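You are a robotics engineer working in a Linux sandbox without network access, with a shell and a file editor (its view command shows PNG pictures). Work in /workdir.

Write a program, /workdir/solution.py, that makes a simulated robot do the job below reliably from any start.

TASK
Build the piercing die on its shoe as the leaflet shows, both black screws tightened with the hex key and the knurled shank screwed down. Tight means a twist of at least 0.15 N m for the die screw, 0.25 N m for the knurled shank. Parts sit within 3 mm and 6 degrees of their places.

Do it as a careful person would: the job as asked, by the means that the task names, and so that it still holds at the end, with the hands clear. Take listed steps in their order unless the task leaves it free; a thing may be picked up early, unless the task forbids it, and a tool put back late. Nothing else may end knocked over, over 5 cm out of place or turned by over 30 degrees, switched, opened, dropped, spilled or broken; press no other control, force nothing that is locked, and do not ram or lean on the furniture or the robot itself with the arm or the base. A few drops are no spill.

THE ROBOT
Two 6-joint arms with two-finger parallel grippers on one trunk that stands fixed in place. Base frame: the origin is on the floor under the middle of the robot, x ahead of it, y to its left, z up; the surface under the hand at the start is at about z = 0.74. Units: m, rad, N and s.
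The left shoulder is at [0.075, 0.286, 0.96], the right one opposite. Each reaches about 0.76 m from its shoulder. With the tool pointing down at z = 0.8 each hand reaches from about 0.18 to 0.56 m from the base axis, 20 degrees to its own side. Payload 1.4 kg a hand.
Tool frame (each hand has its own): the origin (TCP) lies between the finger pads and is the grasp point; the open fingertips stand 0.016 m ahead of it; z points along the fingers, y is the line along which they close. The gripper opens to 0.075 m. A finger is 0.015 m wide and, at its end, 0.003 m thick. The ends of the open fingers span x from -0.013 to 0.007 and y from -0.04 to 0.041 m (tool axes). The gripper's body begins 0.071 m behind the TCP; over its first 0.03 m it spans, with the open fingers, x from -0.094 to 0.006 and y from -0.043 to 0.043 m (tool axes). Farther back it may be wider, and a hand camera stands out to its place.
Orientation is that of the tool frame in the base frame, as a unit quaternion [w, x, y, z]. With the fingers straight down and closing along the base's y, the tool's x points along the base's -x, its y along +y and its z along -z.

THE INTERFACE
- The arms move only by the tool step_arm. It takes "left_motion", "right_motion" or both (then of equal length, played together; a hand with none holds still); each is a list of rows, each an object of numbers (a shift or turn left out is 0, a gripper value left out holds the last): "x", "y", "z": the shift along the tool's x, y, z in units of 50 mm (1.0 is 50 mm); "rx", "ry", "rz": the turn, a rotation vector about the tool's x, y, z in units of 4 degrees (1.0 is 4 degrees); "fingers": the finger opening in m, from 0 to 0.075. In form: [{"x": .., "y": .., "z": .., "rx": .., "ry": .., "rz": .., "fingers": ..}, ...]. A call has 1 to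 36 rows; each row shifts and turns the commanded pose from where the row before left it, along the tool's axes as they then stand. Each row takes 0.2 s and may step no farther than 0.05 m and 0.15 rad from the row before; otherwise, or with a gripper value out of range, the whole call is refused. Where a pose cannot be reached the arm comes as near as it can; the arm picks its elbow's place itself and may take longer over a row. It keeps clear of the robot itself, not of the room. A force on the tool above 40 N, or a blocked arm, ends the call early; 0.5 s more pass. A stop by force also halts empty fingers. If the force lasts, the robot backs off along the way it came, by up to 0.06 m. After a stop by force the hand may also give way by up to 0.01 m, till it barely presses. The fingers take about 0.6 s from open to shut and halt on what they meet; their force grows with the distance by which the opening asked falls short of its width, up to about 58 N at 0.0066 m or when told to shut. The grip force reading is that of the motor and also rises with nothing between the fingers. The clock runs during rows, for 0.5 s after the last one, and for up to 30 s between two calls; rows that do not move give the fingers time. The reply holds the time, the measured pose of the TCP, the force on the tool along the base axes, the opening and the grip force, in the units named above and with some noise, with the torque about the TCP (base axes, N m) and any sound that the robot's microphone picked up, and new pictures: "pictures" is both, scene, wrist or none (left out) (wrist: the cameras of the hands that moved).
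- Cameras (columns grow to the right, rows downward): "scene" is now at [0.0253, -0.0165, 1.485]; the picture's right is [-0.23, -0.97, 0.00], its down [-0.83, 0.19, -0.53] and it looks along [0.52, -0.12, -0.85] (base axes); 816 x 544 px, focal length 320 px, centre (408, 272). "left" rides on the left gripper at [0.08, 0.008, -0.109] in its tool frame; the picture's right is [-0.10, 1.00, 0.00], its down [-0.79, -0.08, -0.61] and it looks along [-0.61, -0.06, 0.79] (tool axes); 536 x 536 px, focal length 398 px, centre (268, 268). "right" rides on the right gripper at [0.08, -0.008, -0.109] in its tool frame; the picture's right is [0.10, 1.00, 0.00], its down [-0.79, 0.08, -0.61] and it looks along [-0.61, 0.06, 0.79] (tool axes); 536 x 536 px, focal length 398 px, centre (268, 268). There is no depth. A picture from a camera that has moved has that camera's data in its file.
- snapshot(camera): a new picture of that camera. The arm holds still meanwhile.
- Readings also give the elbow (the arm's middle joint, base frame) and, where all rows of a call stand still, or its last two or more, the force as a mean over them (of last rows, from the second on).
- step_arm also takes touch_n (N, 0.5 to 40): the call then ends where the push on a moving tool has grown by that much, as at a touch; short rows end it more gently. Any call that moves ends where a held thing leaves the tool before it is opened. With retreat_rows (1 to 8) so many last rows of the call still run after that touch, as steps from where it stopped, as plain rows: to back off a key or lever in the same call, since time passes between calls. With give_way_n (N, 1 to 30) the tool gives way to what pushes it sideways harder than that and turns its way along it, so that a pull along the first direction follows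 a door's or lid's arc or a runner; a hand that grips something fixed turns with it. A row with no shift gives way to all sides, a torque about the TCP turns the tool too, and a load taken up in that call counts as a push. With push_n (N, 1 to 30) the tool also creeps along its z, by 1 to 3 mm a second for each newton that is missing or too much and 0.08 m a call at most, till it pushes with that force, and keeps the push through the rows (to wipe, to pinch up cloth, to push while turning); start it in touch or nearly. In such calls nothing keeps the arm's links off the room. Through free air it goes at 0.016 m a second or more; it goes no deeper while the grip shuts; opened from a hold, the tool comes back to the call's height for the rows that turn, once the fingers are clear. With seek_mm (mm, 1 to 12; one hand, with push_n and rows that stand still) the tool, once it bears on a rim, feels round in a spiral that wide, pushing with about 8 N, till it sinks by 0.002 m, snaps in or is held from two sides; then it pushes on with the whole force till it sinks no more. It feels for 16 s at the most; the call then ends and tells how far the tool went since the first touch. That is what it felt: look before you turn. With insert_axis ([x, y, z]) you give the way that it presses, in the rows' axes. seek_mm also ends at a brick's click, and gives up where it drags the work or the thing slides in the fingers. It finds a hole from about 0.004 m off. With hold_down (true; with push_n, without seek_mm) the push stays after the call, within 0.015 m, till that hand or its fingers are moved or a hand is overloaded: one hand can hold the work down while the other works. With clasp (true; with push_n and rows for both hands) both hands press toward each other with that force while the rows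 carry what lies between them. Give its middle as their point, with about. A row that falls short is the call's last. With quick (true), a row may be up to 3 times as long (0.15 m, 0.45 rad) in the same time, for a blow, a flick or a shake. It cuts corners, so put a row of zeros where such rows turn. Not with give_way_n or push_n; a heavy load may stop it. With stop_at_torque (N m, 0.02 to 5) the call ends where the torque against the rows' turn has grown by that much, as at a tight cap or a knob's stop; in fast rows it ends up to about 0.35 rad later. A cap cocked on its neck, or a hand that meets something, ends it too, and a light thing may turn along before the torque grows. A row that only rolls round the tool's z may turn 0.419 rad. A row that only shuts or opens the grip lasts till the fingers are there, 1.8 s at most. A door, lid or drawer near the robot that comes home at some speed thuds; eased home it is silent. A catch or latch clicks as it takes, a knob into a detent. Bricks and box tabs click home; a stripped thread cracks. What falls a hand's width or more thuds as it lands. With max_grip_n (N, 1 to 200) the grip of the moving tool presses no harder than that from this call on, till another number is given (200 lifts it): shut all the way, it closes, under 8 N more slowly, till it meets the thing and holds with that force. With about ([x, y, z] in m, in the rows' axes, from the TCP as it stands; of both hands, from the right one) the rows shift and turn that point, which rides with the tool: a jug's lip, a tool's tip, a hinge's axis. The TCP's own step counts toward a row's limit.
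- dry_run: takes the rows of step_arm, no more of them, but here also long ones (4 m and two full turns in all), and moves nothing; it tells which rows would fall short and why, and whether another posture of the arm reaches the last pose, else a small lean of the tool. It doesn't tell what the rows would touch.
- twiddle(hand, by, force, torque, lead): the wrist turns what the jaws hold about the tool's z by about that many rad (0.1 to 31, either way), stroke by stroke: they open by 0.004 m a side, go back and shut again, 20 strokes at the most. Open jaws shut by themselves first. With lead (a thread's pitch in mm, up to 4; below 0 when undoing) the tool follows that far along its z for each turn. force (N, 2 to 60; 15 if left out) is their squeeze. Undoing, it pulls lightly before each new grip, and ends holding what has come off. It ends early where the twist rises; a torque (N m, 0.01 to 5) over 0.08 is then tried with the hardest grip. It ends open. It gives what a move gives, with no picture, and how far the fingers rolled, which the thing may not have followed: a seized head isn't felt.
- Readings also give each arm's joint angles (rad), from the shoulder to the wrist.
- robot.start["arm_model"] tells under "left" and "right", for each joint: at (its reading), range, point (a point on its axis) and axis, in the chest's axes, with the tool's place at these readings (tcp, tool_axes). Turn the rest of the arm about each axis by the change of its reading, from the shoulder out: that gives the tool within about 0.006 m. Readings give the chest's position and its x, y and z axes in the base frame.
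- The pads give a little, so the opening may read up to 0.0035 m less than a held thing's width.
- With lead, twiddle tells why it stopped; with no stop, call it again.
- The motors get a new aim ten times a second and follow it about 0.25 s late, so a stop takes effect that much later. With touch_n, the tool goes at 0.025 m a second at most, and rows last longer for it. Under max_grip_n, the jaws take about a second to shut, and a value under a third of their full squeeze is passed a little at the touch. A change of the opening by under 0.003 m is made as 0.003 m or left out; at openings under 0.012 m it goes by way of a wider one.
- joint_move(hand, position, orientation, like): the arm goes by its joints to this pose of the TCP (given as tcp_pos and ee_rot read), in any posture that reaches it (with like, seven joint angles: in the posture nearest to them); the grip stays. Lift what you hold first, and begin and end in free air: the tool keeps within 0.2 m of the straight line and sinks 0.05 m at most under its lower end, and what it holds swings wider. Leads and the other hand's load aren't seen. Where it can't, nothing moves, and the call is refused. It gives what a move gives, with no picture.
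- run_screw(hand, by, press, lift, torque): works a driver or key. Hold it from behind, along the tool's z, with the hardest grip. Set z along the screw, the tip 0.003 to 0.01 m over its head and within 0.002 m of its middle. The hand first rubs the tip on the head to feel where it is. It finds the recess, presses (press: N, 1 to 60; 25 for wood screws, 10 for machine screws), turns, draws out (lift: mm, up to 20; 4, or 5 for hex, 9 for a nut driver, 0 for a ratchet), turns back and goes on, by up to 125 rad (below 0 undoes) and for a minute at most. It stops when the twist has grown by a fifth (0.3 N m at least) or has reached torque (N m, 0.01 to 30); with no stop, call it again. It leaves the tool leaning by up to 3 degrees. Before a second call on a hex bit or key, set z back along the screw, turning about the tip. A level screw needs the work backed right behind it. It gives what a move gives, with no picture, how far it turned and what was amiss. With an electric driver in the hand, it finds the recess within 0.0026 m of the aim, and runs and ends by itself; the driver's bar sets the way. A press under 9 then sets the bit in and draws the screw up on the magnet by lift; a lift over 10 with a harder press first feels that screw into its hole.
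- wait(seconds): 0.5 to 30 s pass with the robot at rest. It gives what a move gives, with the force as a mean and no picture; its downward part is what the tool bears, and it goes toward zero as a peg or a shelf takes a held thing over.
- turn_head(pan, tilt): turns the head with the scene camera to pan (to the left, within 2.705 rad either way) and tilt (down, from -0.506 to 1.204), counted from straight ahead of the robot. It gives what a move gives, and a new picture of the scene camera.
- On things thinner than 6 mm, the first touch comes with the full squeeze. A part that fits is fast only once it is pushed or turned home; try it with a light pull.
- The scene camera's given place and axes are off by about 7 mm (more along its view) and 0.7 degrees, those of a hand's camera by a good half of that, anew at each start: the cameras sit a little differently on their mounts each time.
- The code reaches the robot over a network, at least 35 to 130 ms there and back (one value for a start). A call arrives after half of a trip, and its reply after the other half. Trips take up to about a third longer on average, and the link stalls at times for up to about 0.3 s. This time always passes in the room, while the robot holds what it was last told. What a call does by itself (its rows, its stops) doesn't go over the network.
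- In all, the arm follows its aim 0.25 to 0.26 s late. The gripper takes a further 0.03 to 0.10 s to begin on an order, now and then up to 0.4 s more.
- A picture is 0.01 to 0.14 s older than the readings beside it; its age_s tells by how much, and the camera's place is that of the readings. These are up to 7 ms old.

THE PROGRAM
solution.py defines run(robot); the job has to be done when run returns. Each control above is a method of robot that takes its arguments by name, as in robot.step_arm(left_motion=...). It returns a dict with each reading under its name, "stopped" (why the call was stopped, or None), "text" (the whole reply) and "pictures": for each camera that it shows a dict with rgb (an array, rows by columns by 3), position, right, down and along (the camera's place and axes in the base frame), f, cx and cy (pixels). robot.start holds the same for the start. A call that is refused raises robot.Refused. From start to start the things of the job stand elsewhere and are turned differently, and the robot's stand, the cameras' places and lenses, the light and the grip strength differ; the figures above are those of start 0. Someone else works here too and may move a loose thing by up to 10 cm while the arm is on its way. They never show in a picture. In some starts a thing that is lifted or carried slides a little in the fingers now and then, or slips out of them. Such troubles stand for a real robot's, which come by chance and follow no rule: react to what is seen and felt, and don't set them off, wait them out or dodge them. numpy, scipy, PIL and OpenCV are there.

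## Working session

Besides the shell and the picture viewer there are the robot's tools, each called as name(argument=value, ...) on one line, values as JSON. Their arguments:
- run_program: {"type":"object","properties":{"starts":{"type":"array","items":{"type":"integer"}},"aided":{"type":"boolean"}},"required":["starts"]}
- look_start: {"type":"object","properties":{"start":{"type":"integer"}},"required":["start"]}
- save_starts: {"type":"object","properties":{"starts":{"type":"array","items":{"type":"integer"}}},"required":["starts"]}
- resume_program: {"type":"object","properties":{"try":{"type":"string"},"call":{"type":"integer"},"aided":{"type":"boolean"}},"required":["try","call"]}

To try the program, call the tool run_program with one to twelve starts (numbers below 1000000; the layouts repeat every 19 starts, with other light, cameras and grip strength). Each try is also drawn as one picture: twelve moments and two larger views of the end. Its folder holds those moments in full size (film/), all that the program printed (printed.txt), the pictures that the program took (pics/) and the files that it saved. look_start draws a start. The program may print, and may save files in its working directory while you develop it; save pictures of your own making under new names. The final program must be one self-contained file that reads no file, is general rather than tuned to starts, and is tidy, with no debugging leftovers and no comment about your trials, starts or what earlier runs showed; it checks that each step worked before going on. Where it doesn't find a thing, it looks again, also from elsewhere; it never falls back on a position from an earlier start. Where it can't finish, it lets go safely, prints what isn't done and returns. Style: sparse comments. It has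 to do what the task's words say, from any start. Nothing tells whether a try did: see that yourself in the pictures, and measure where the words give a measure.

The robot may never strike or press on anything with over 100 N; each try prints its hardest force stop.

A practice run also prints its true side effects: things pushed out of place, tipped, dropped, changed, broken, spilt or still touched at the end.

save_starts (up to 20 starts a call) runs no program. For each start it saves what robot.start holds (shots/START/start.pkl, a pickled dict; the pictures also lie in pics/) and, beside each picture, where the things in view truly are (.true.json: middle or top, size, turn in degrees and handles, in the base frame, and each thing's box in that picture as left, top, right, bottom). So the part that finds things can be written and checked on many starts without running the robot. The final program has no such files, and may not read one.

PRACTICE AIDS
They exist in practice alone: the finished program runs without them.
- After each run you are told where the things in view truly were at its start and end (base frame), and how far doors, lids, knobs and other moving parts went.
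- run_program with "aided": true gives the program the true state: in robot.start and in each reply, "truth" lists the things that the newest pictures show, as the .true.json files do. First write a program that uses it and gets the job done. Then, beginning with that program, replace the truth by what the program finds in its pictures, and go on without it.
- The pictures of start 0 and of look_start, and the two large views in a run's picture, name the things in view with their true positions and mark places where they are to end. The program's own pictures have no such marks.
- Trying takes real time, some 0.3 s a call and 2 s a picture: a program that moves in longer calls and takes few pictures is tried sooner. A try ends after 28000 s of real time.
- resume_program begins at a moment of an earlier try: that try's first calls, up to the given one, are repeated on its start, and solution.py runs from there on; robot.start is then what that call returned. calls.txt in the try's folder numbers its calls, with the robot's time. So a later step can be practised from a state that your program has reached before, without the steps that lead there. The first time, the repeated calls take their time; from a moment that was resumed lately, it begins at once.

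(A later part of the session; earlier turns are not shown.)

```bash
cd /workdir && cat src/m4b_calib.py src/m4c_scene.py src/m4d_parts.py
```

```text
# ---------------------------------------------------------------- calibration

FINGERTIPS = np.array([(6.0, -39.0, 16.0), (6.0, 39.0, 16.0)])


def find_fingertips(views):
    """Pixels of the open fingertips: the tops of the two shapes that are dark in every view."""
    arm = views[0].arm
    grey = np.percentile([cv2.cvtColor(view.rgb, cv2.COLOR_RGB2GRAY) for view in views], 80, axis=0)
    tips = []
    for column, row in views[0].pixels(apply(inverse(arm.mount), FINGERTIPS)).astype(int):
        patch = cv2.resize(grey[row - 45:row + 60, column - 50:column + 50].astype(np.float32), None, fx=4, fy=4)
        dark = (patch < (np.percentile(patch, 3) + np.median(patch[:120])) / 2).astype(np.uint8)
        _, labels = cv2.connectedComponents(dark)
        if not labels[-1].any():
            return None
        rows, columns = np.nonzero(labels == np.bincount(labels[-1])[1:].argmax() + 1)
        top = rows.min()
        tips.append((column - 50.4 + columns[rows < top + 12].mean() / 4, row - 45.4 + top / 4))
    return np.array(tips)


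class Calibration:
    """Fits the arms' errors and the places of the fixed things to all sightings of them."""

    def __init__(self, arms, fixtures):
        self.arms, self.fixtures = arms, fixtures
        self.sightings, self.tips = [], []
        self.spread = np.r_[ERROR_SPREAD, ERROR_SPREAD, [30, 30, 0.1] * len(fixtures)]
        self.covariance = np.diag(self.spread ** 2)

    def columns(self, arm):
        first = len(ERROR_MEAN) * self.arms.index(arm)
        return slice(first, first + len(ERROR_MEAN))

    def jacobian(self, arm, q, slack, thing, seen):
        camera, by_error = arm.camera_jacobian(q, slack)
        J = np.zeros((6, len(self.spread)))
        J[:, self.columns(arm)] = adjoint(inverse(seen)) @ by_error
        first = 2 * len(ERROR_MEAN) + 3 * self.fixtures.index(thing)
        J[[0, 1, 5], range(first, first + 3)] = -1
        return untwist(inverse(thing.pose) @ camera @ seen), J

    def doubt(self, view, thing):
        """How many pixels the thing may lie from where it is expected."""
        seen = inverse(view.pose) @ thing.pose
        J = self.jacobian(view.arm, view.q, view.slack, thing, seen)[1][:3]
        return int(np.clip(3 * np.sqrt(np.trace(J @ self.covariance @ J.T)) * view.f / norm(seen[:3, 3]) + 4, 5, 60))

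    def gain(self, arm, thing, q, seen, known):
        """What a sighting would teach. The first ones are to be plain and near."""
        distance = norm(seen[:3, 3])
        if known < 2:
            return -abs(distance - 300) - 200 * abs(q[4:]).sum() + 200 * abs(seen[2, 2])
        J = self.jacobian(arm, q, 0, thing, seen)[1] / np.diag(loose(1.0, 0.003))[:, None] * 250 / distance
        return np.linalg.slogdet(np.eye(6) + J @ self.covariance @ J.T)[1]

    def add(self, view, thing, others):
        """Looks for a fixed thing in a view. Returns its pose as that view has it, or None."""
        fit = register(view, thing, others, self.doubt(view, thing))
        note('  sight', view.arm.name, thing.kind, self.doubt(view, thing), fit.count, fit.share, untwist(inverse(thing.pose) @ fit.pose) * [1, 1, 1, 57, 57, 57])  #dbg
        if fit.count < 70 or fit.share < 0.55:
            return None
        seen = inverse(view.pose) @ fit.pose
        unmodelled = adjoint(inverse(seen)) @ loose(0.35, rad(0.08))
        noise = np.linalg.inv(fit.information / 4 + np.diag([1e-3] * 3 + [10] * 3)) + unmodelled @ unmodelled.T
        self.sightings.append((view.arm, view.q, view.slack, thing, seen, np.linalg.inv(noise)))
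        return fit.pose

    def solve(self, rounds=2):
        for _ in range(rounds):
            H = np.diag(self.spread ** -2.0)
            g = np.r_[np.concatenate([arm.error - ERROR_MEAN for arm in self.arms]),
                      np.zeros(3 * len(self.fixtures))] / self.spread ** 2
            self.residuals = []  #dbg
            for index, (*sighting, weight) in enumerate(self.sightings):
                r, J = self.jacobian(*sighting)
                self.residuals.append(np.r_[r * [1, 1, 1, 57, 57, 57], r @ weight @ r])  #dbg
                weight = weight / (1 + r @ weight @ r / (25 if len(self.sightings) > 12 else 2500))
                H += J.T @ weight @ J
                g += J.T @ weight @ r
            for view, pixels in self.tips:
                def miss(change):
                    return (view.pixels(apply(inverse(view.arm.eye @ twist(change)), FINGERTIPS)) - pixels).ravel()
                r = miss(np.zeros(6))
                J = np.zeros((4, len(g)))
                J[:, self.columns(view.arm)][:, CAMERA] = np.array([miss(e * 1e-4) - r for e in np.eye(6)]).T * 1e4
                H += J.T @ J / 0.7 ** 2
                g += J.T @ r / 0.7 ** 2
            self.covariance = np.linalg.inv(H)
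            step = -self.covariance @ g
            for arm in self.arms:
                arm.error += step[self.columns(arm)]
            for thing, change in zip(self.fixtures, step[2 * len(ERROR_MEAN):].reshape(-1, 3)):
                thing.pose = thing.pose @ flat(*change)


# ---------------------------------------------------------------- the bench as the head sees it

def log_tones(rgb):
    """Logarithms of brightness, of red over blue, and of green over the two."""
    r, g, b = np.moveaxis(np.log(np.asarray(rgb, np.float32) + 6), -1, 0)
    return np.stack([(r + g + b) / 3, r - b, g - (r + b) / 2], -1)


def wood_tone(tones):
    """The commonest tone among those that could be wood."""
    tones = tones[(tones[:, 1] > 0.25) & (tones[:, 2] > -0.1) & (tones[:, 0] > 3.8)]
    if len(tones) < 30:
        return None
    tone = np.median(tones, 0)
    return np.median(tones[abs(tones[:, 1] - tone[1]) <= 0.15], 0)


class Overview:
    """Plan views of the bench, made from a picture of the scene camera."""
    STEP = 3.0

    def __init__(self, view):
        self.view = view
        view.hide(SHAPES['trunk'].solids[0].vertices)
        self.grid = np.moveaxis(np.mgrid[100:1100:self.STEP, -1100:1100:self.STEP], 0, -1)
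        self.wood = wood_tone(self.tones(0, 0)[60:170, 200:530].reshape(-1, 3))

    def tones(self, z, wood):
        shown = self.view.rgb * self.view.free[..., None]
        return log_tones(sample(shown, self.view.project(np.insert(self.grid, 2, z, -1)))) - wood

    def classes(self, z):
        light, warm, green = np.moveaxis(self.tones(z, self.wood), -1, 0)
        plain = (warm < -0.25) & (warm > -1.1) & (abs(green) < 0.2)
        return {'wood': (abs(warm) < 0.22) & (abs(green) < 0.1) & (light > -0.8),
                'grey': plain & (light < 0.35) & (light > -1.3), 'cream': plain & (light > 0.05),
                'red': (green < -0.35) & (warm > 0.4) & (light > -1.1)}

    def match(self, z, colour, inside, around, yaws):
        """Best pose and score of a rectangle (x0, x1, y0, y1) of a colour, with wood in a wider one."""
        classes = self.classes(z)
        size = int(np.hypot(np.abs(around[:2]).max(), np.abs(around[2:]).max()) / self.STEP) + 1
        offsets = np.moveaxis(np.mgrid[-size:size + 1, -size:size + 1], 0, -1) * self.STEP
        best = (None, -1.0)
        for yaw in yaws:
            x, y = np.moveaxis(offsets @ rot_z(yaw)[:2, :2], -1, 0)
            core, rim = ((x >= a) & (x <= b) & (y >= c) & (y <= d) for a, b, c, d in (inside, around))
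            score = np.prod([cv2.filter2D(classes[name].astype(np.float32), -1, mask / mask.sum())
                             for name, mask in ((colour, core), ('wood', rim & ~core))], 0)
            peak = np.unravel_index(score.argmax(), score.shape)
            if score[peak] > best[1]:
                best = (flat(*self.grid[peak], yaw), score[peak])
        note('  overview', colour, best[0][:2, 3], yaw_of(best[0]) * 57.3, best[1])  #dbg
        return best

    def find(self, kind):
        across = rad(np.arange(60, 121, 5))
        if kind == 'leaflet':
            pose, score = self.match(0, 'cream', (0, 12, -210, 210), (-18, 12, -228, 228), rad(np.arange(-24, 25, 2)))
        elif kind == 'key':
            pose, score = self.match(112, 'red', (-40, 40, -9, 9), (-50, 50, -22, 22), across)
        else:
            slab = SHAPES[kind].solids[0]
            a, b, h = slab.half
            pose, score = self.match(2 * h, slab.colour, (-a, a, -b, b), (-a - 25, a + 25, -b - 25, b + 25), across)
        return Thing(kind, pose) if score > 0.3 else None

    def bench(self):
        """Corners of the bench top."""
        wood = cv2.morphologyEx(self.classes(0)['wood'].astype(np.uint8), cv2.MORPH_OPEN, np.ones((5, 5)))
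        _, labels, stats, _ = cv2.connectedComponentsWithStats(wood)
        points = self.grid[labels == stats[1:, cv2.CC_STAT_AREA].argmax() + 1]
        return cv2.boxPoints(cv2.minAreaRect(points.astype(np.float32)))


# ---------------------------------------------------------------- recognising parts

# Tones relative to the wood, as mixtures of (weight, mean, spread). Each colour has two looks: where it
# mirrors the room and where it mirrors the bench.
BACKGROUND = [(0.8, (0, 0, 0), (0.08, 0.05, 0.025)), (0.2, (-0.2, 0, 0), (0.2, 0.08, 0.04))]
LOOKS = {
    'steel': ([(1, (0.1, -0.55, -0.05), (0.4, 0.25, 0.07))], [(1, (-0.2, 0.0, 0), (0.17, 0.1, 0.04))]),
    'black': ([(1, (-0.9, -0.6, -0.05), (0.45, 0.2, 0.08))], [(1, (-1.3, -0.3, 0), (0.4, 0.25, 0.08))]),
    'brass': ([(1, (-0.3, 0.7, 0.3), (0.45, 0.35, 0.14))], [(1, (-0.7, 1.1, 0.35), (0.3, 0.4, 0.15))]),
    'bronze': ([(1, (-0.3, 0.6, 0), (0.45, 0.35, 0.09))], [(1, (-0.8, 1.2, 0), (0.3, 0.4, 0.12))]),
    'blue': ([(1, (-0.4, -1.7, 0), (0.6, 0.4, 0.15))], [(1, (-0.9, -1.6, 0), (0.6, 0.4, 0.15))]),
    'grey': ([(1, (-0.1, -0.65, -0.03), (0.35, 0.13, 0.05))], [(1, (-0.7, -0.2, 0), (0.3, 0.2, 0.05))]),
    'bright': ([(1, (0.4, -0.6, -0.03), (0.3, 0.13, 0.05))], [(1, (-0.3, -0.1, 0), (0.25, 0.15, 0.05))]),
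    'hole': ([(1, (-1, 0, 0), (0.7, 0.5, 0.15))],) * 2,
    'cream': ([(1, (0.4, -0.4, 0), (0.2, 0.1, 0.05))], [(1, (0, -0.3, 0), (0.25, 0.15, 0.05))]),
    'red': ([(1, (-0.5, 0.9, -0.7), (0.35, 0.4, 0.2))],) * 2,
}
TONE_LOW, TONE_STEP, TONE_BINS = np.array([-2.8, -3.0, -1.3]), np.array([0.08, 0.05, 0.03]), (52, 110, 75)


def tone_index(tones):
    bins = np.clip((tones - TONE_LOW) / TONE_STEP + 0.5, 0, np.subtract(TONE_BINS, 1)).astype(np.int32)
    return (bins[..., 0] * TONE_BINS[1] + bins[..., 1]) * TONE_BINS[2] + bins[..., 2]


def likelihood_table(mixture, floor):
    table = np.full(TONE_BINS, floor)
    for weight, mean, spread in mixture:
        a, b, c = (np.exp(-0.5 * ((low + step * np.arange(n) - m) / s) ** 2) / s / 2.507
                   for low, step, n, m, s in zip(TONE_LOW, TONE_STEP, TONE_BINS, mean, spread))
        table += weight * a[:, None, None] * b[:, None] * c
    return np.log(table).ravel().astype(np.float32)


EMPTY = likelihood_table(BACKGROUND, 0.03)
TABLES = np.array([likelihood_table(look, 0.02) for colour in COLOURS for look in LOOKS[colour]])
USUAL = np.array([np.exp(t) @ np.clip(t - EMPTY, -4, 4) / np.exp(t).sum() for t in TABLES]).clip(0.1)


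class Evidence:
    """For each pixel of a view: how much likelier it shows a part's colour than the bare top behind it."""

    def __init__(self, view, bench, things):
        self.view = view
        tones = log_tones(view.image)
        labels = np.zeros(view.free.shape, np.uint8)
        x, y = np.meshgrid(*(np.arange(n, dtype=np.float32) for n in labels.shape[::-1]))
        ground = view.on_plane(np.dstack([x, y]), 0)[..., :2]
        reach = np.hypot(ground[..., 0] - 60, abs(ground[..., 1]) - 300)
        ground = (ground - bench[0]) @ np.linalg.inv(bench[[1, 3]] - bench[0])
        labels[((ground > 0.012) & (ground < 0.988)).all(-1) & (reach < 790)] = 1
        for number, thing in enumerate(sorted(things, key=lambda t: t.kind not in ('shoe', 'rack')), 2):
            for solid in thing.shape.solids:
                self.paint(labels, apply(thing.pose, solid.vertices), 0, 3)
            if thing.kind in ('shoe', 'rack'):
                slab = thing.shape.solids[0]
                self.paint(labels, apply(thing.pose, slab.section(slab.half[2], 4)), number, 0)
                for x, y, z, radius in thing.shape.holes:
                    self.paint(labels, apply(thing.pose, ring(x, y, z, radius + 1)[0]), 0, 2)
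        labels *= view.free
        small, few = tones[2::4, 2::4], labels[2::4, 2::4]
        if (few == 1).sum() > 1500 or view.arm.wood is None:
            tone = wood_tone(small[few == 1])
            view.arm.wood = view.arm.wood if tone is None else tone
        wood = self.local_tone(small, few == 1, view.arm.wood if view.arm.wood is not None else (4.8, 0.6, 0.05))
        behind = wood.copy()
        for number in np.unique(few[few > 1]):
            there = labels == number
            behind[there] = self.local_tone(small, few == number, np.median(small[few == number], 0))[there]
        self.index = tone_index(tones - wood)
        self.empty = EMPTY[tone_index(tones - behind)].astype(np.float16)
        self.valid = labels > 0

    def local_tone(self, small, chosen, usual):
        change = small - usual
        weight = (chosen & (abs(change) < (0.6, 0.25, 0.1)).all(-1)).astype(np.float32)
        mean = cv2.GaussianBlur(change * weight[..., None], (0, 0), 7) / (cv2.GaussianBlur(weight, (0, 0), 7)[..., None] + 0.02)
        return cv2.resize((mean + usual).astype(np.float32), self.view.free.shape[::-1])

    def paint(self, image, points, value, border):
        local = apply(inverse(self.view.pose), points)
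        ahead, behind = local[local[:, 2] >= 20], local[local[:, 2] < 20]
        if len(ahead):
            cut = [a + (b - a) * (a[2] - 20) / (a[2] - b[2]) for a in ahead for b in behind]
            hull = cv2.convexHull(np.round(self.view.pixels(np.vstack([ahead, *cut]))).astype(np.int32))
            cv2.fillConvexPoly(image, hull, value)
            if border:
                cv2.polylines(image, [hull], True, value, 2 * border)

    def odds(self, looks, rows, columns):
        return np.clip(TABLES[looks, self.index[rows, columns]] - self.empty[rows, columns], -4, 4) * self.valid[rows, columns]

    def at(self, points, looks):
        """Log odds at points of the world, and whether they tell anything."""
        columns, rows = np.moveaxis(np.clip(self.view.project(points) + 0.5, 0, len(self.valid) - 1).astype(int), -1, 0)
        return self.odds(looks, rows, columns), self.valid[rows, columns]


def visible_surface(eye, thing, obstacles):
    """Points of a thing that face the eye, with their projected areas and looks."""
    points = apply(thing.pose, thing.shape.points)
    normals, to_eye = thing.shape.normals @ thing.pose[:3, :3].T, unit(eye - points)
    area = (normals * to_eye).sum(1)
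    mirrored = 2 * area * normals[:, 2] / (normals ** 2).sum(1) - to_eye[:, 2]
    seen = area > 0
    seen[seen] = ~obstacles.hidden(points[seen], eye)
    return points[seen], area[seen], 2 * thing.shape.colours[seen] + (mirrored[seen] < -0.1)


class Guess:
    """A thing at a pose, weighed against the evidence of some views."""

    def __init__(self, kind, pose, evidence, others, most=5):
        self.thing, self.others = Thing(kind, pose), others
        middle = self.thing.middle
        probes = apply(pose, self.thing.shape.points[::9])
        ranked = [(e.at(probes, 0)[1].mean() ** 2 / norm(e.view.pose[:3, 3] - middle), e) for e in evidence]
        self.evidence = [e for worth, e in sorted(ranked, key=lambda r: -r[0])[:most] if worth > 0]
        self.weigh()

    def weigh(self, moves=np.eye(4)[None], most=400):
        """Makes the best of some moves in the world."""
        obstacles = Obstacles([self.thing, *self.others])
        total, usual, cover = np.zeros((3, len(moves)))
        for e in self.evidence:
            points, area, looks = visible_surface(e.view.pose[:3, 3], self.thing, obstacles)
            stride = len(points) // most + 1
            points, area, looks = points[::stride], area[::stride] * stride, looks[::stride]
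            odds, valid = e.at(points @ moves[:, :3, :3].transpose(0, 2, 1) + moves[:, None, :3, 3], looks)
            total += odds @ area
            usual += valid @ (area * USUAL[looks])
            cover += valid @ (area * USUAL[looks]) / max(area @ USUAL[looks], 1)
        best = total.argmax()
        self.thing.pose = moves[best] @ self.thing.pose
        self.cover = cover[best]
        self.score, self.quality = total[best] / (cover[best] + 0.3), total[best] / (usual[best] + 30)
        return self

    def search(self, span, turn):
        """Slides and turns it on its support, from coarse to fine."""
        shape = self.thing.shape
        upright = shape.round and abs(self.thing.pose[2, 2]) > 0.99
        step, swivel = max(span / 4, 0.5), min(turn / 2, rad(20 if shape.round else 12))
        while step > 0.4:
            offsets = np.arange(-span, span + 0.01, step)
            yaws = [0] if upright or not turn else np.arange(-turn, turn + 1e-6, swivel)
            middle = self.thing.middle
            turns = np.array([shift(*middle) @ rot_z(yaw) @ shift(*-middle) for yaw in yaws])
            moves = np.repeat(turns, len(offsets) ** 2, 0)
            moves[:, :2, 3] += np.tile(list(product(offsets, offsets)), (len(turns), 1))
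            self.weigh(moves, max(40, 15000 // len(moves)))
            span, step, turn, swivel = step, step / 2, turn and swivel, swivel / 2
        return self.weigh()


def peaks(evidence, look, z, box, blur, count):
    """Places at height z inside a box (x0, y0, x1, y1) where the views agree on a look."""
    size = (int((box[2] - box[0]) / 2), int((box[3] - box[1]) / 2))
    total = np.zeros((*size[::-1], 2), np.float32)
    for e in evidence:
        T, view = inverse(e.view.pose) @ shift(box[0], box[1], z), e.view
        camera = np.array([[view.f, 0, view.centre[0]], [0, view.f, view.centre[1]], [0, 0, 1]])
        image = np.dstack([e.odds(look, slice(None), slice(None)), e.valid]).astype(np.float32)
        total += cv2.warpPerspective(image, camera @ T[:3, [0, 1, 3]] * (2, 2, 1), size,
                                     flags=cv2.INTER_LINEAR | cv2.WARP_INVERSE_MAP)
    mean = cv2.GaussianBlur(total[..., 0] / (total[..., 1] + 0.7), (0, 0), blur / 2)
    reach = int(blur) * 2 + 5
    rows, columns = np.nonzero((mean == cv2.dilate(mean, np.ones((reach, reach)))) & (mean > 0.25))
    order = np.argsort(-mean[rows, columns])[:count]
    return np.c_[columns[order], rows[order]] * 2 + box[:2]


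def guesses(kind, evidence, things, box):
    """Likely poses of a kind of part: on the bench, on a fixed top, or in a hole of the rack."""
    shape, found = SHAPES[kind], []
    obstacles = Obstacles(things)
    for tilt in RESTS[kind]:
        thing = Thing(kind, resting(kind, tilt))
        points, area, looks = visible_surface(1000 * UP, thing, Obstacles([thing]))
        look = np.bincount(looks, area * USUAL[looks]).argmax()
        anchor = np.average(points[looks == look], 0, area[looks == look])
        blur = np.sqrt(area[looks == look].sum()) / 3.5
        for x, y in peaks(evidence, look, anchor[2], box, blur, 6):
            span = 5 + blur / 2 + norm(anchor[:2])
            guess = Guess(kind, shift(x, y) @ thing.pose, evidence, things, 4)
            guess.search(span, np.pi if shape.round else np.pi / 2)
            if obstacles.distance(apply(guess.thing.pose, shape.skin)).min() > -3:
                found.append(guess)
    for rack in (t for t in things if t.kind == 'rack' and shape.round):
        foot = shape.solids[0]
        for x, y, z, radius in rack.shape.holes:
            pose = rack.pose @ shift(x, y, max(6, z - 2 * foot.half[2]))
            if foot.half[0] < radius and (pose[:2, 3] > box[:2]).all() and (pose[:2, 3] < box[2:]).all():
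                guess = Guess(kind, pose, evidence, things, 4)
                if guess.quality > 0:
                    found.append(guess.search(max(radius - foot.half[0], 2), 0))
    return [g for g in found if g.quality > 0.15]


def recognise(wanted, evidence, things, box):
    """The best explanation of the evidence by the wanted numbers of parts. Uses the evidence up."""
    left, found = dict(wanted), []
    for group in (('plate', 'block', 'shank', 'spring', 'bush', 'button'), ('pillar', 'punch', 'screw', 'pin')):
        known = things + found
        candidates = [Guess(kind, g.thing.pose, evidence, known, 8) for kind in group if left.get(kind)
                      for g in guesses(kind, evidence, known, box)]
        while candidates := [g for g in candidates if left[g.thing.kind] and g.quality > 0.3 and g.cover > 0.6]:
            best = max(candidates, key=lambda g: g.score * g.quality)
            note('  part', best.thing.kind, best.thing.middle, round(np.degrees(np.arccos(best.thing.pose[2, 2]))), best.quality, round(best.score), best.cover)  #dbg
            found.append(best.thing)
            left[best.thing.kind] -= 1
            for e, solid in product(evidence, best.thing.shape.solids):
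                e.paint(e.valid.view(np.uint8), apply(best.thing.pose, solid.vertices), 0, 2)
            taken = Obstacles([best.thing])
            candidates = [g.weigh() if norm(g.thing.middle - best.thing.middle) < 150 else g for g in candidates
                          if taken.distance(apply(g.thing.pose, g.thing.shape.skin)).min() > -1.5 and g is not best]
    return found
```

```bash
cd /workdir && cat src/m5_body.py src/m6_survey.py
```

```text
# ---------------------------------------------------------------- motion

def hand_cloud(side):
    """Spheres (x, y, z, radius) that cover one finger, and the rest of the hand."""
    finger = []
    for z in (16, 12, 8, 4, 0, -5, -10, -16, -23, -30, -38, -46, -55):
        low, thick = (np.interp(-z, -FINGER[:, 0], FINGER[:, i]) for i in (1, 2))
        for t in np.linspace(0, 1, 4 if z > -12 else 6):
            finger += [(7 + t * (low - 7), y, z, 0) for y in (0, thick * (1 - 0.4 * t))]
    hand = [(x, y, -70, 14) for x in np.linspace(-81, -6, 5) for y in np.linspace(-33, 33, 5)]
    hand += [(-44, 0, z, 33) for z in range(-105, -200, -22)] + [(-44, 0, -175, 44)]
    hand += [(x, 8 * side, -114, 9) for x in range(0, 80, 15)] + [(88, 8 * side, -114, 17)]
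    finger, hand = np.array(finger), np.array(hand, float)
    for spheres in (finger, hand):
        spheres[:, 3] += 0.025 * norm(spheres[:, :3] - (0, 0, 10), axis=1)
    return finger, hand


def line(A, B, step=12.0):
    change = untwist(inverse(A) @ B)
    count = int(max(norm(change[:3]), 150 * norm(change[3:])) / step) + 1
    return [A @ twist(change * i / count) for i in range(1, count + 1)]


class Body:
    """Moves the arms to true poses, clear of the known things, and takes pictures."""

    def __init__(self, robot):
        self.robot = robot
        self.arms = [Arm(name, robot.start) for name in ('left', 'right')]
        self.clouds = {arm: hand_cloud(arm.side) for arm in self.arms}
        self.things = [Thing('trunk', np.eye(4))]
        self.headroom = 150.0
        self.random = np.random.default_rng(0)
        self.held, self.grip = None, np.eye(4)
        self.calls = 0  #dbg

    def others(self, *things):
        return [t for t in self.things if t not in things and t is not self.held]

    def cloud(self, arm, opening):
        finger, hand = self.clouds[arm]
        finger = finger + (0, opening / 2, 0, 0)
        return np.vstack([finger, finger * (1, -1, 1, 1), hand])

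    def gap(self, cloud, T, obstacles, horizon=30.0):
        points = apply(T, cloud[:, :3])
        free = np.minimum(obstacles.distance(points, horizon + 50), points[:, 2] - self.headroom)
        return min((free - cloud[:, 3]).min(), horizon)

    def raised(self, arm, T, z):
        """The pose lifted to z, and drawn toward the shoulder or pushed out as far as the reach asks."""
        outward = unit((T[:3, 3] - arm.base) * (1, 1, 0))
        for radial in (0, -10, 10, -20, 20, -35, 35, -50, 50, -75, 75, -100, 100, -140):
            pose = shift(*outward * radial + UP * max(z - T[2, 3], 0)) @ T
            if arm.margin(pose) > 0:
                return pose
        return T

    def travel(self, arm, goal, fingers=None, **options):
        """Goes to a pose on the lowest clear path."""
        cloud = self.cloud(arm, max(arm.width, fingers or 0))
        if self.held:
            cloud = np.vstack([cloud, np.insert(apply(self.grip, self.held.shape.skin), 3, 0, 1)])
        obstacles = Obstacles(self.others())
        start = arm.pose
        ends = [(T[:3, 3], self.gap(cloud, T, obstacles)) for T in (start, goal)]
        best = None
        for z in (0, 60, 90, 120, 150, 180, 220, 260, 310):
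            if 0 < z < min(start[2, 3], goal[2, 3]):
                continue
            a, b = self.raised(arm, start, z), self.raised(arm, goal, z)
            path = [arm.nearest(T) for T in line(start, a) + arm.arc(a, b) + line(b, goal)]
            gaps = [self.gap(cloud, T, obstacles, 45) for T in path]
            wanted = [min(18, *(gap - 1 + 0.3 * norm(T[:2, 3] - p[:2]) for p, gap in ends)) for T in path]
            score = np.subtract(gaps, wanted).min()
            if best is None or score > best[0]:
                best = (score, path, gaps)
            if score >= 0:
                break
        score, path, gaps = best
        if score < 0: note('  tight path', score, arm.name, start[:3, 3], goal[:3, 3], min(gaps))  #dbg
        if score < -12 and min(gaps) < 0:
            raise Trouble('no clear path')
        return self.follow(arm, path, np.clip(np.array(gaps) * 1.1, 12, 45), fingers=fingers, **options)

    def take(self, reply):
        for arm in self.arms:
            arm.read(reply)
        self.reply = reply
        self.calls += 1  #dbg
        if reply.get('truth'): self.truth = reply['truth']  #dbg
        return reply

    def send(self, arm, commands, fingers=None, **options):
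        """Plays commanded poses, one a row. Returns whether it was stopped."""
        for first in range(0, len(commands), 36):
            rows = []
            for T in commands[first:first + 36]:
                step = untwist(inverse(arm.command) @ T) / np.r_[[50] * 3, [rad(4)] * 3]
                rows.append(dict(zip(('x', 'y', 'z', 'rx', 'ry', 'rz'), step.tolist())))
                arm.command = T
            if fingers is not None:
                arm.opening = float(np.clip(fingers, 0, 75))
                rows[0]['fingers'] = arm.opening / 1000
            reply = self.take(self.robot.step_arm(**{arm.name + '_motion': rows}, **options))
            if reply['stopped'] or any('out of reach' in key or key.startswith('stopped ') for key in reply):
                note('  stop', arm.name, reply['stopped'], [k for k in reply if 'reach' in k], arm.force)  #dbg
                arm.command = arm.reading
                return True
        return False

    def follow(self, arm, path, speed=45.0, **options):
        """Goes through true poses at speed mm a row."""
        corners = [arm.command] + [arm.chain(arm.joints_for(T))[6] for T in path]
        steps = [untwist(inverse(A) @ B) for A, B in zip(corners, corners[1:])]
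        rows = np.cumsum(np.r_[0, np.array([max(norm(s[:3]), 330 * norm(s[3:]), 1e-6) for s in steps]) / speed])
        count = int(rows[-1]) + 1
        commands = []
        for at in np.interp(np.arange(1, count + 1) / count * rows[-1], rows, range(len(corners))):
            i = min(int(at), len(steps) - 1)
            commands.append(corners[i] @ twist(steps[i] * (at - i)))
        return self.send(arm, commands, **options)

    def stay(self, arm, rows=1, **options):
        return self.send(arm, [arm.command] * rows, **options)

    def look(self, arm):
        self.stay(arm, 2, pictures='wrist')
        gather(self, self.reply)  #dbg
        return View(self.reply['pictures'][arm.name], arm)

    def park(self, arm):
        self.travel(arm, arm.around(75 * arm.side, 270, 260))

    def use(self, arm):
        """Gets the other arm out of the way."""
        for other in self.arms:
            if other is not arm and other.q[0] * other.side < rad(70):
                self.park(other)

    def aim(self, arm, point, distance, turn, tilt, lean=0.0, row=130):
        """Tool pose from which the camera sees the point above the fingertips; angles in degrees."""
        heading = np.arctan2(*(point - arm.base)[1::-1])
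        T = pointing(heading + rad(turn), rad(tilt)) @ rot_x(rad(lean))
        target = apply(T @ arm.eye, distance * unit(np.array([0, row - 268, 398.0])))
        return shift(*point - target) @ T


# ---------------------------------------------------------------- getting to know the bench

class Surveyor(Body):
    """Finds the things on the bench and keeps track of them."""

    def find_fixtures(self):
        for arm in self.arms:
            self.park(arm)
        for pan in (0, -0.35, 0.35, -0.7, 0.7):
            scene = View(self.take(self.robot.turn_head(pan=pan, tilt=1.0))['pictures']['scene'])
            found = [Overview(scene).find(kind) for kind in ('shoe', 'rack', 'key', 'leaflet')]
            if all(found):
                self.scene = scene
                self.shoe, self.rack, self.key, self.leaflet = found
                self.things += found
                return
        raise Trouble('the shoe, the rack, the key and the leaflet were not all found')

    def calibrate(self):
        fixtures = [self.shoe, self.rack]
        self.calibration = calibration = Calibration(self.arms, fixtures)
        obstacles = Obstacles(self.things)
        self.views = []
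        for arm in self.arms:
            cloud, choices = self.cloud(arm, 75), []
            for thing in fixtures * 2000:
                T = self.aim(arm, apply(thing.pose, UP * 25), *self.random.uniform((230, -100, -30, -30), (520, 100, 45, 30)))
                if arm.margin(T) > 0.1 and self.gap(cloud, T, obstacles, 60) > 25:
                    choices.append((T, thing, arm.joints_for(T), inverse(T @ arm.eye) @ thing.pose))
                    if len(choices) > 100:
                        break
            note(arm.name, 'choices', len(choices))  #dbg
            views, good = [], 0
            while choices and good < 9 and len(views) < 14:
                T, thing, _, _ = choices.pop(np.argmax([calibration.gain(arm, *c[1:], good) for c in choices]))
                self.travel(arm, T)
                views.append(self.look(arm))
                LOG.append(('cal', arm.name, thing.kind, views[-1].rgb, arm.q, arm.slack, arm.width))  #dbg
                if calibration.add(views[-1], thing, self.others(thing)) is not None:
                    calibration.solve()
                    good += 1
            if len(views) > 3 and (tips := find_fingertips(views)) is not None:
                calibration.tips.append((views[0], tips))
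            self.views += views
            self.park(arm)
        calibration.solve(3)
        for arm in self.arms: e = arm.error; note(arm.name, np.degrees(e[:11]), e[11:14], np.degrees(e[14:16]), e[17:20], np.degrees(e[20:]))  #dbg
        note('resid', np.median(abs(np.array(calibration.residuals)), 0), [np.r_[t.pose[:2, 3], yaw_of(t.pose) * 57.3] for t in fixtures])  #dbg

    def map_bench(self):
        """Sets the scene picture right by the calibrated shoe and rack, and finds the rest of the fixed things."""
        overview = Overview(self.scene)
        seen, true = [], []
        for thing in (self.shoe, self.rack):
            pose = overview.find(thing.kind).pose
            pose = Fit([self.scene], thing, pose, sliding(thing, pose, 4, 0.04), (), (3, 2, 2)).pose
            corners = thing.shape.solids[0].section(thing.shape.solids[0].half[2])
            seen.append(self.scene.project(apply(pose, corners)))
            true.append(apply(thing.pose, corners))
        seen, true, first = np.vstack(seen), np.vstack(true), self.scene.pose
        spread = np.r_[[15] * 3, [0.03] * 3]

        def misses(x):
            self.scene.pose = first @ twist(x * spread)
            return np.r_[(self.scene.project(true) - seen).ravel() / 1.5, x]

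        misses(least_squares(misses, np.zeros(6)).x)
        overview = Overview(self.scene)
        self.bench = overview.bench().astype(float)
        for thing in (self.key, self.leaflet):
            thing.pose = (overview.find(thing.kind) or thing).pose
        self.key.pose = flat(*self.key.pose[:2, 3], yaw_of(self.shoe.pose), 6)
        self.stand = Thing('stand', shift(z=-6) @ self.key.pose)
        self.things.append(self.stand)

    def on_bench(self, points, inset):
        outline = self.bench.astype(np.float32)
        return np.array([cv2.pointPolygonTest(outline, (float(p[0]), float(p[1])), True) > inset for p in points])

    def sweep(self, points, times=1.5, arms=None):
        """Takes pictures till each point has been seen some times, from near and from different sides."""
        obstacles = Obstacles(self.others())
        choices, worth, rays = [], [], []
        for arm in arms or self.arms:
            cloud = self.cloud(arm, 75)
            for point in points[self.random.integers(len(points), size=min(500, 150 + 5 * len(points)))]:
                T = self.aim(arm, point, *self.random.uniform((200, -80, -25, -15), (440, 80, 35, 15)))
                if arm.margin(T) > 0.05 and self.gap(cloud, T, obstacles) > 15:
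                    camera = T @ arm.eye
                    local = apply(inverse(camera), points)
                    u, v = (local[:, :2] / np.maximum(local[:, 2:], 1) * 398).T
                    clear = (abs(u) < 235) & (v > -235) & ((v < -75) | (abs(u) < 70) & (v < 100))
                    clear &= ~obstacles.hidden(points, camera[:3, 3])
                    choices.append((arm, T))
                    rays.append(unit(camera[:3, 3] - points))
                    worth.append(clear * np.clip(4 * rays[-1][:, 2] - 1.6, 0, 1)
                                 * np.interp(norm(local, axis=1), (200, 380, 520), (1, 0.8, 0)))
        worth, rays = np.array(worth), np.array(rays)
        need, chosen = np.full(len(points), float(times)), []
        while choices and len(chosen) < 36:
            gains = (worth * np.minimum(need, 1)).sum(1)
            best = gains.argmax()
            if gains[best] < 0.1 + len(points) / 160:
                break
            chosen.append(choices[best])
            need = np.maximum(need - worth[best], 0)
            worth = worth * np.where(((rays * rays[best]).sum(2) > 0.94) & (worth[best] > 0.3), 0.15, 1)
            worth[best] = 0
        views = []
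        for arm, T in sorted(chosen, key=lambda c: (c[0].side, c[0].solve(c[1])[0])):
            self.use(arm)
            self.travel(arm, T, fingers=75)
            views.append(self.look(arm))
            LOG.append(('pic', arm.name, 'sweep', views[-1].rgb, arm.q, arm.slack, arm.width))  #dbg
        note('sweep', len(points), len(views), (need > 0.5).sum(), (need >= times).sum())  #dbg
        return views

    def locate_key(self):
        around = apply(self.stand.pose, [(x, y, z) for x, z in ((-35, 126), (35, 126), (-40, 20), (40, 20)) for y in (-20, 20)])
        views = self.sweep(around, 2.5)
        others = self.others(self.key, self.stand)
        evidence = [Evidence(view, self.bench, others) for view in views]
        for thing, span in ((self.key, 32), (self.stand, 16)):
            guess = Guess(thing.kind, thing.pose, evidence, others).search(span, rad(8))
            pose = guess.thing.pose
            fit = Fit(views, thing, pose, sliding(thing, pose, 3, 0.05, 1), others)
            note(thing.kind, guess.quality, guess.cover, fit.share, pose[:3, 3] - thing.pose[:3, 3], fit.pose[:3, 3], yaw_of(fit.pose) * 57.3)  #dbg
            self.stand.pose = flat(*fit.pose[:2, 3], yaw_of(self.shoe.pose))
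            thing.pose = fit.pose
            others.append(thing)
        for view in views: shot(self, view, 'key', self.key, self.stand, half=200)  #dbg
        return views

    def fixed(self):
        return [t for t in self.things if t.firm or t.kind == 'key']

    def evidence(self, views):
        return [Evidence(view, self.bench, self.fixed()) for view in views]

    def take_stock(self):
        views = self.locate_key() + self.sweep(self.bench_points())
        for view in self.views:
            view.update()
        box = np.r_[self.bench.min(0), self.bench.max(0)]
        self.things += recognise(PARTS, self.evidence(self.views + views), self.things, box)
        self.headroom = 0.0

    def bench_points(self):
        """Places on the bench within reach and in front of the leaflet."""
        grid = np.mgrid[150:1000:30, -1100:1100:30, 15:16].reshape(3, -1).T.astype(float)
        reach = np.min([norm(grid[:, :2] - arm.base[:2], axis=1) for arm in self.arms], 0)
        return grid[self.on_bench(grid, 15) & (reach < 700) & (Obstacles(self.things).distance(grid) > 3)]
```

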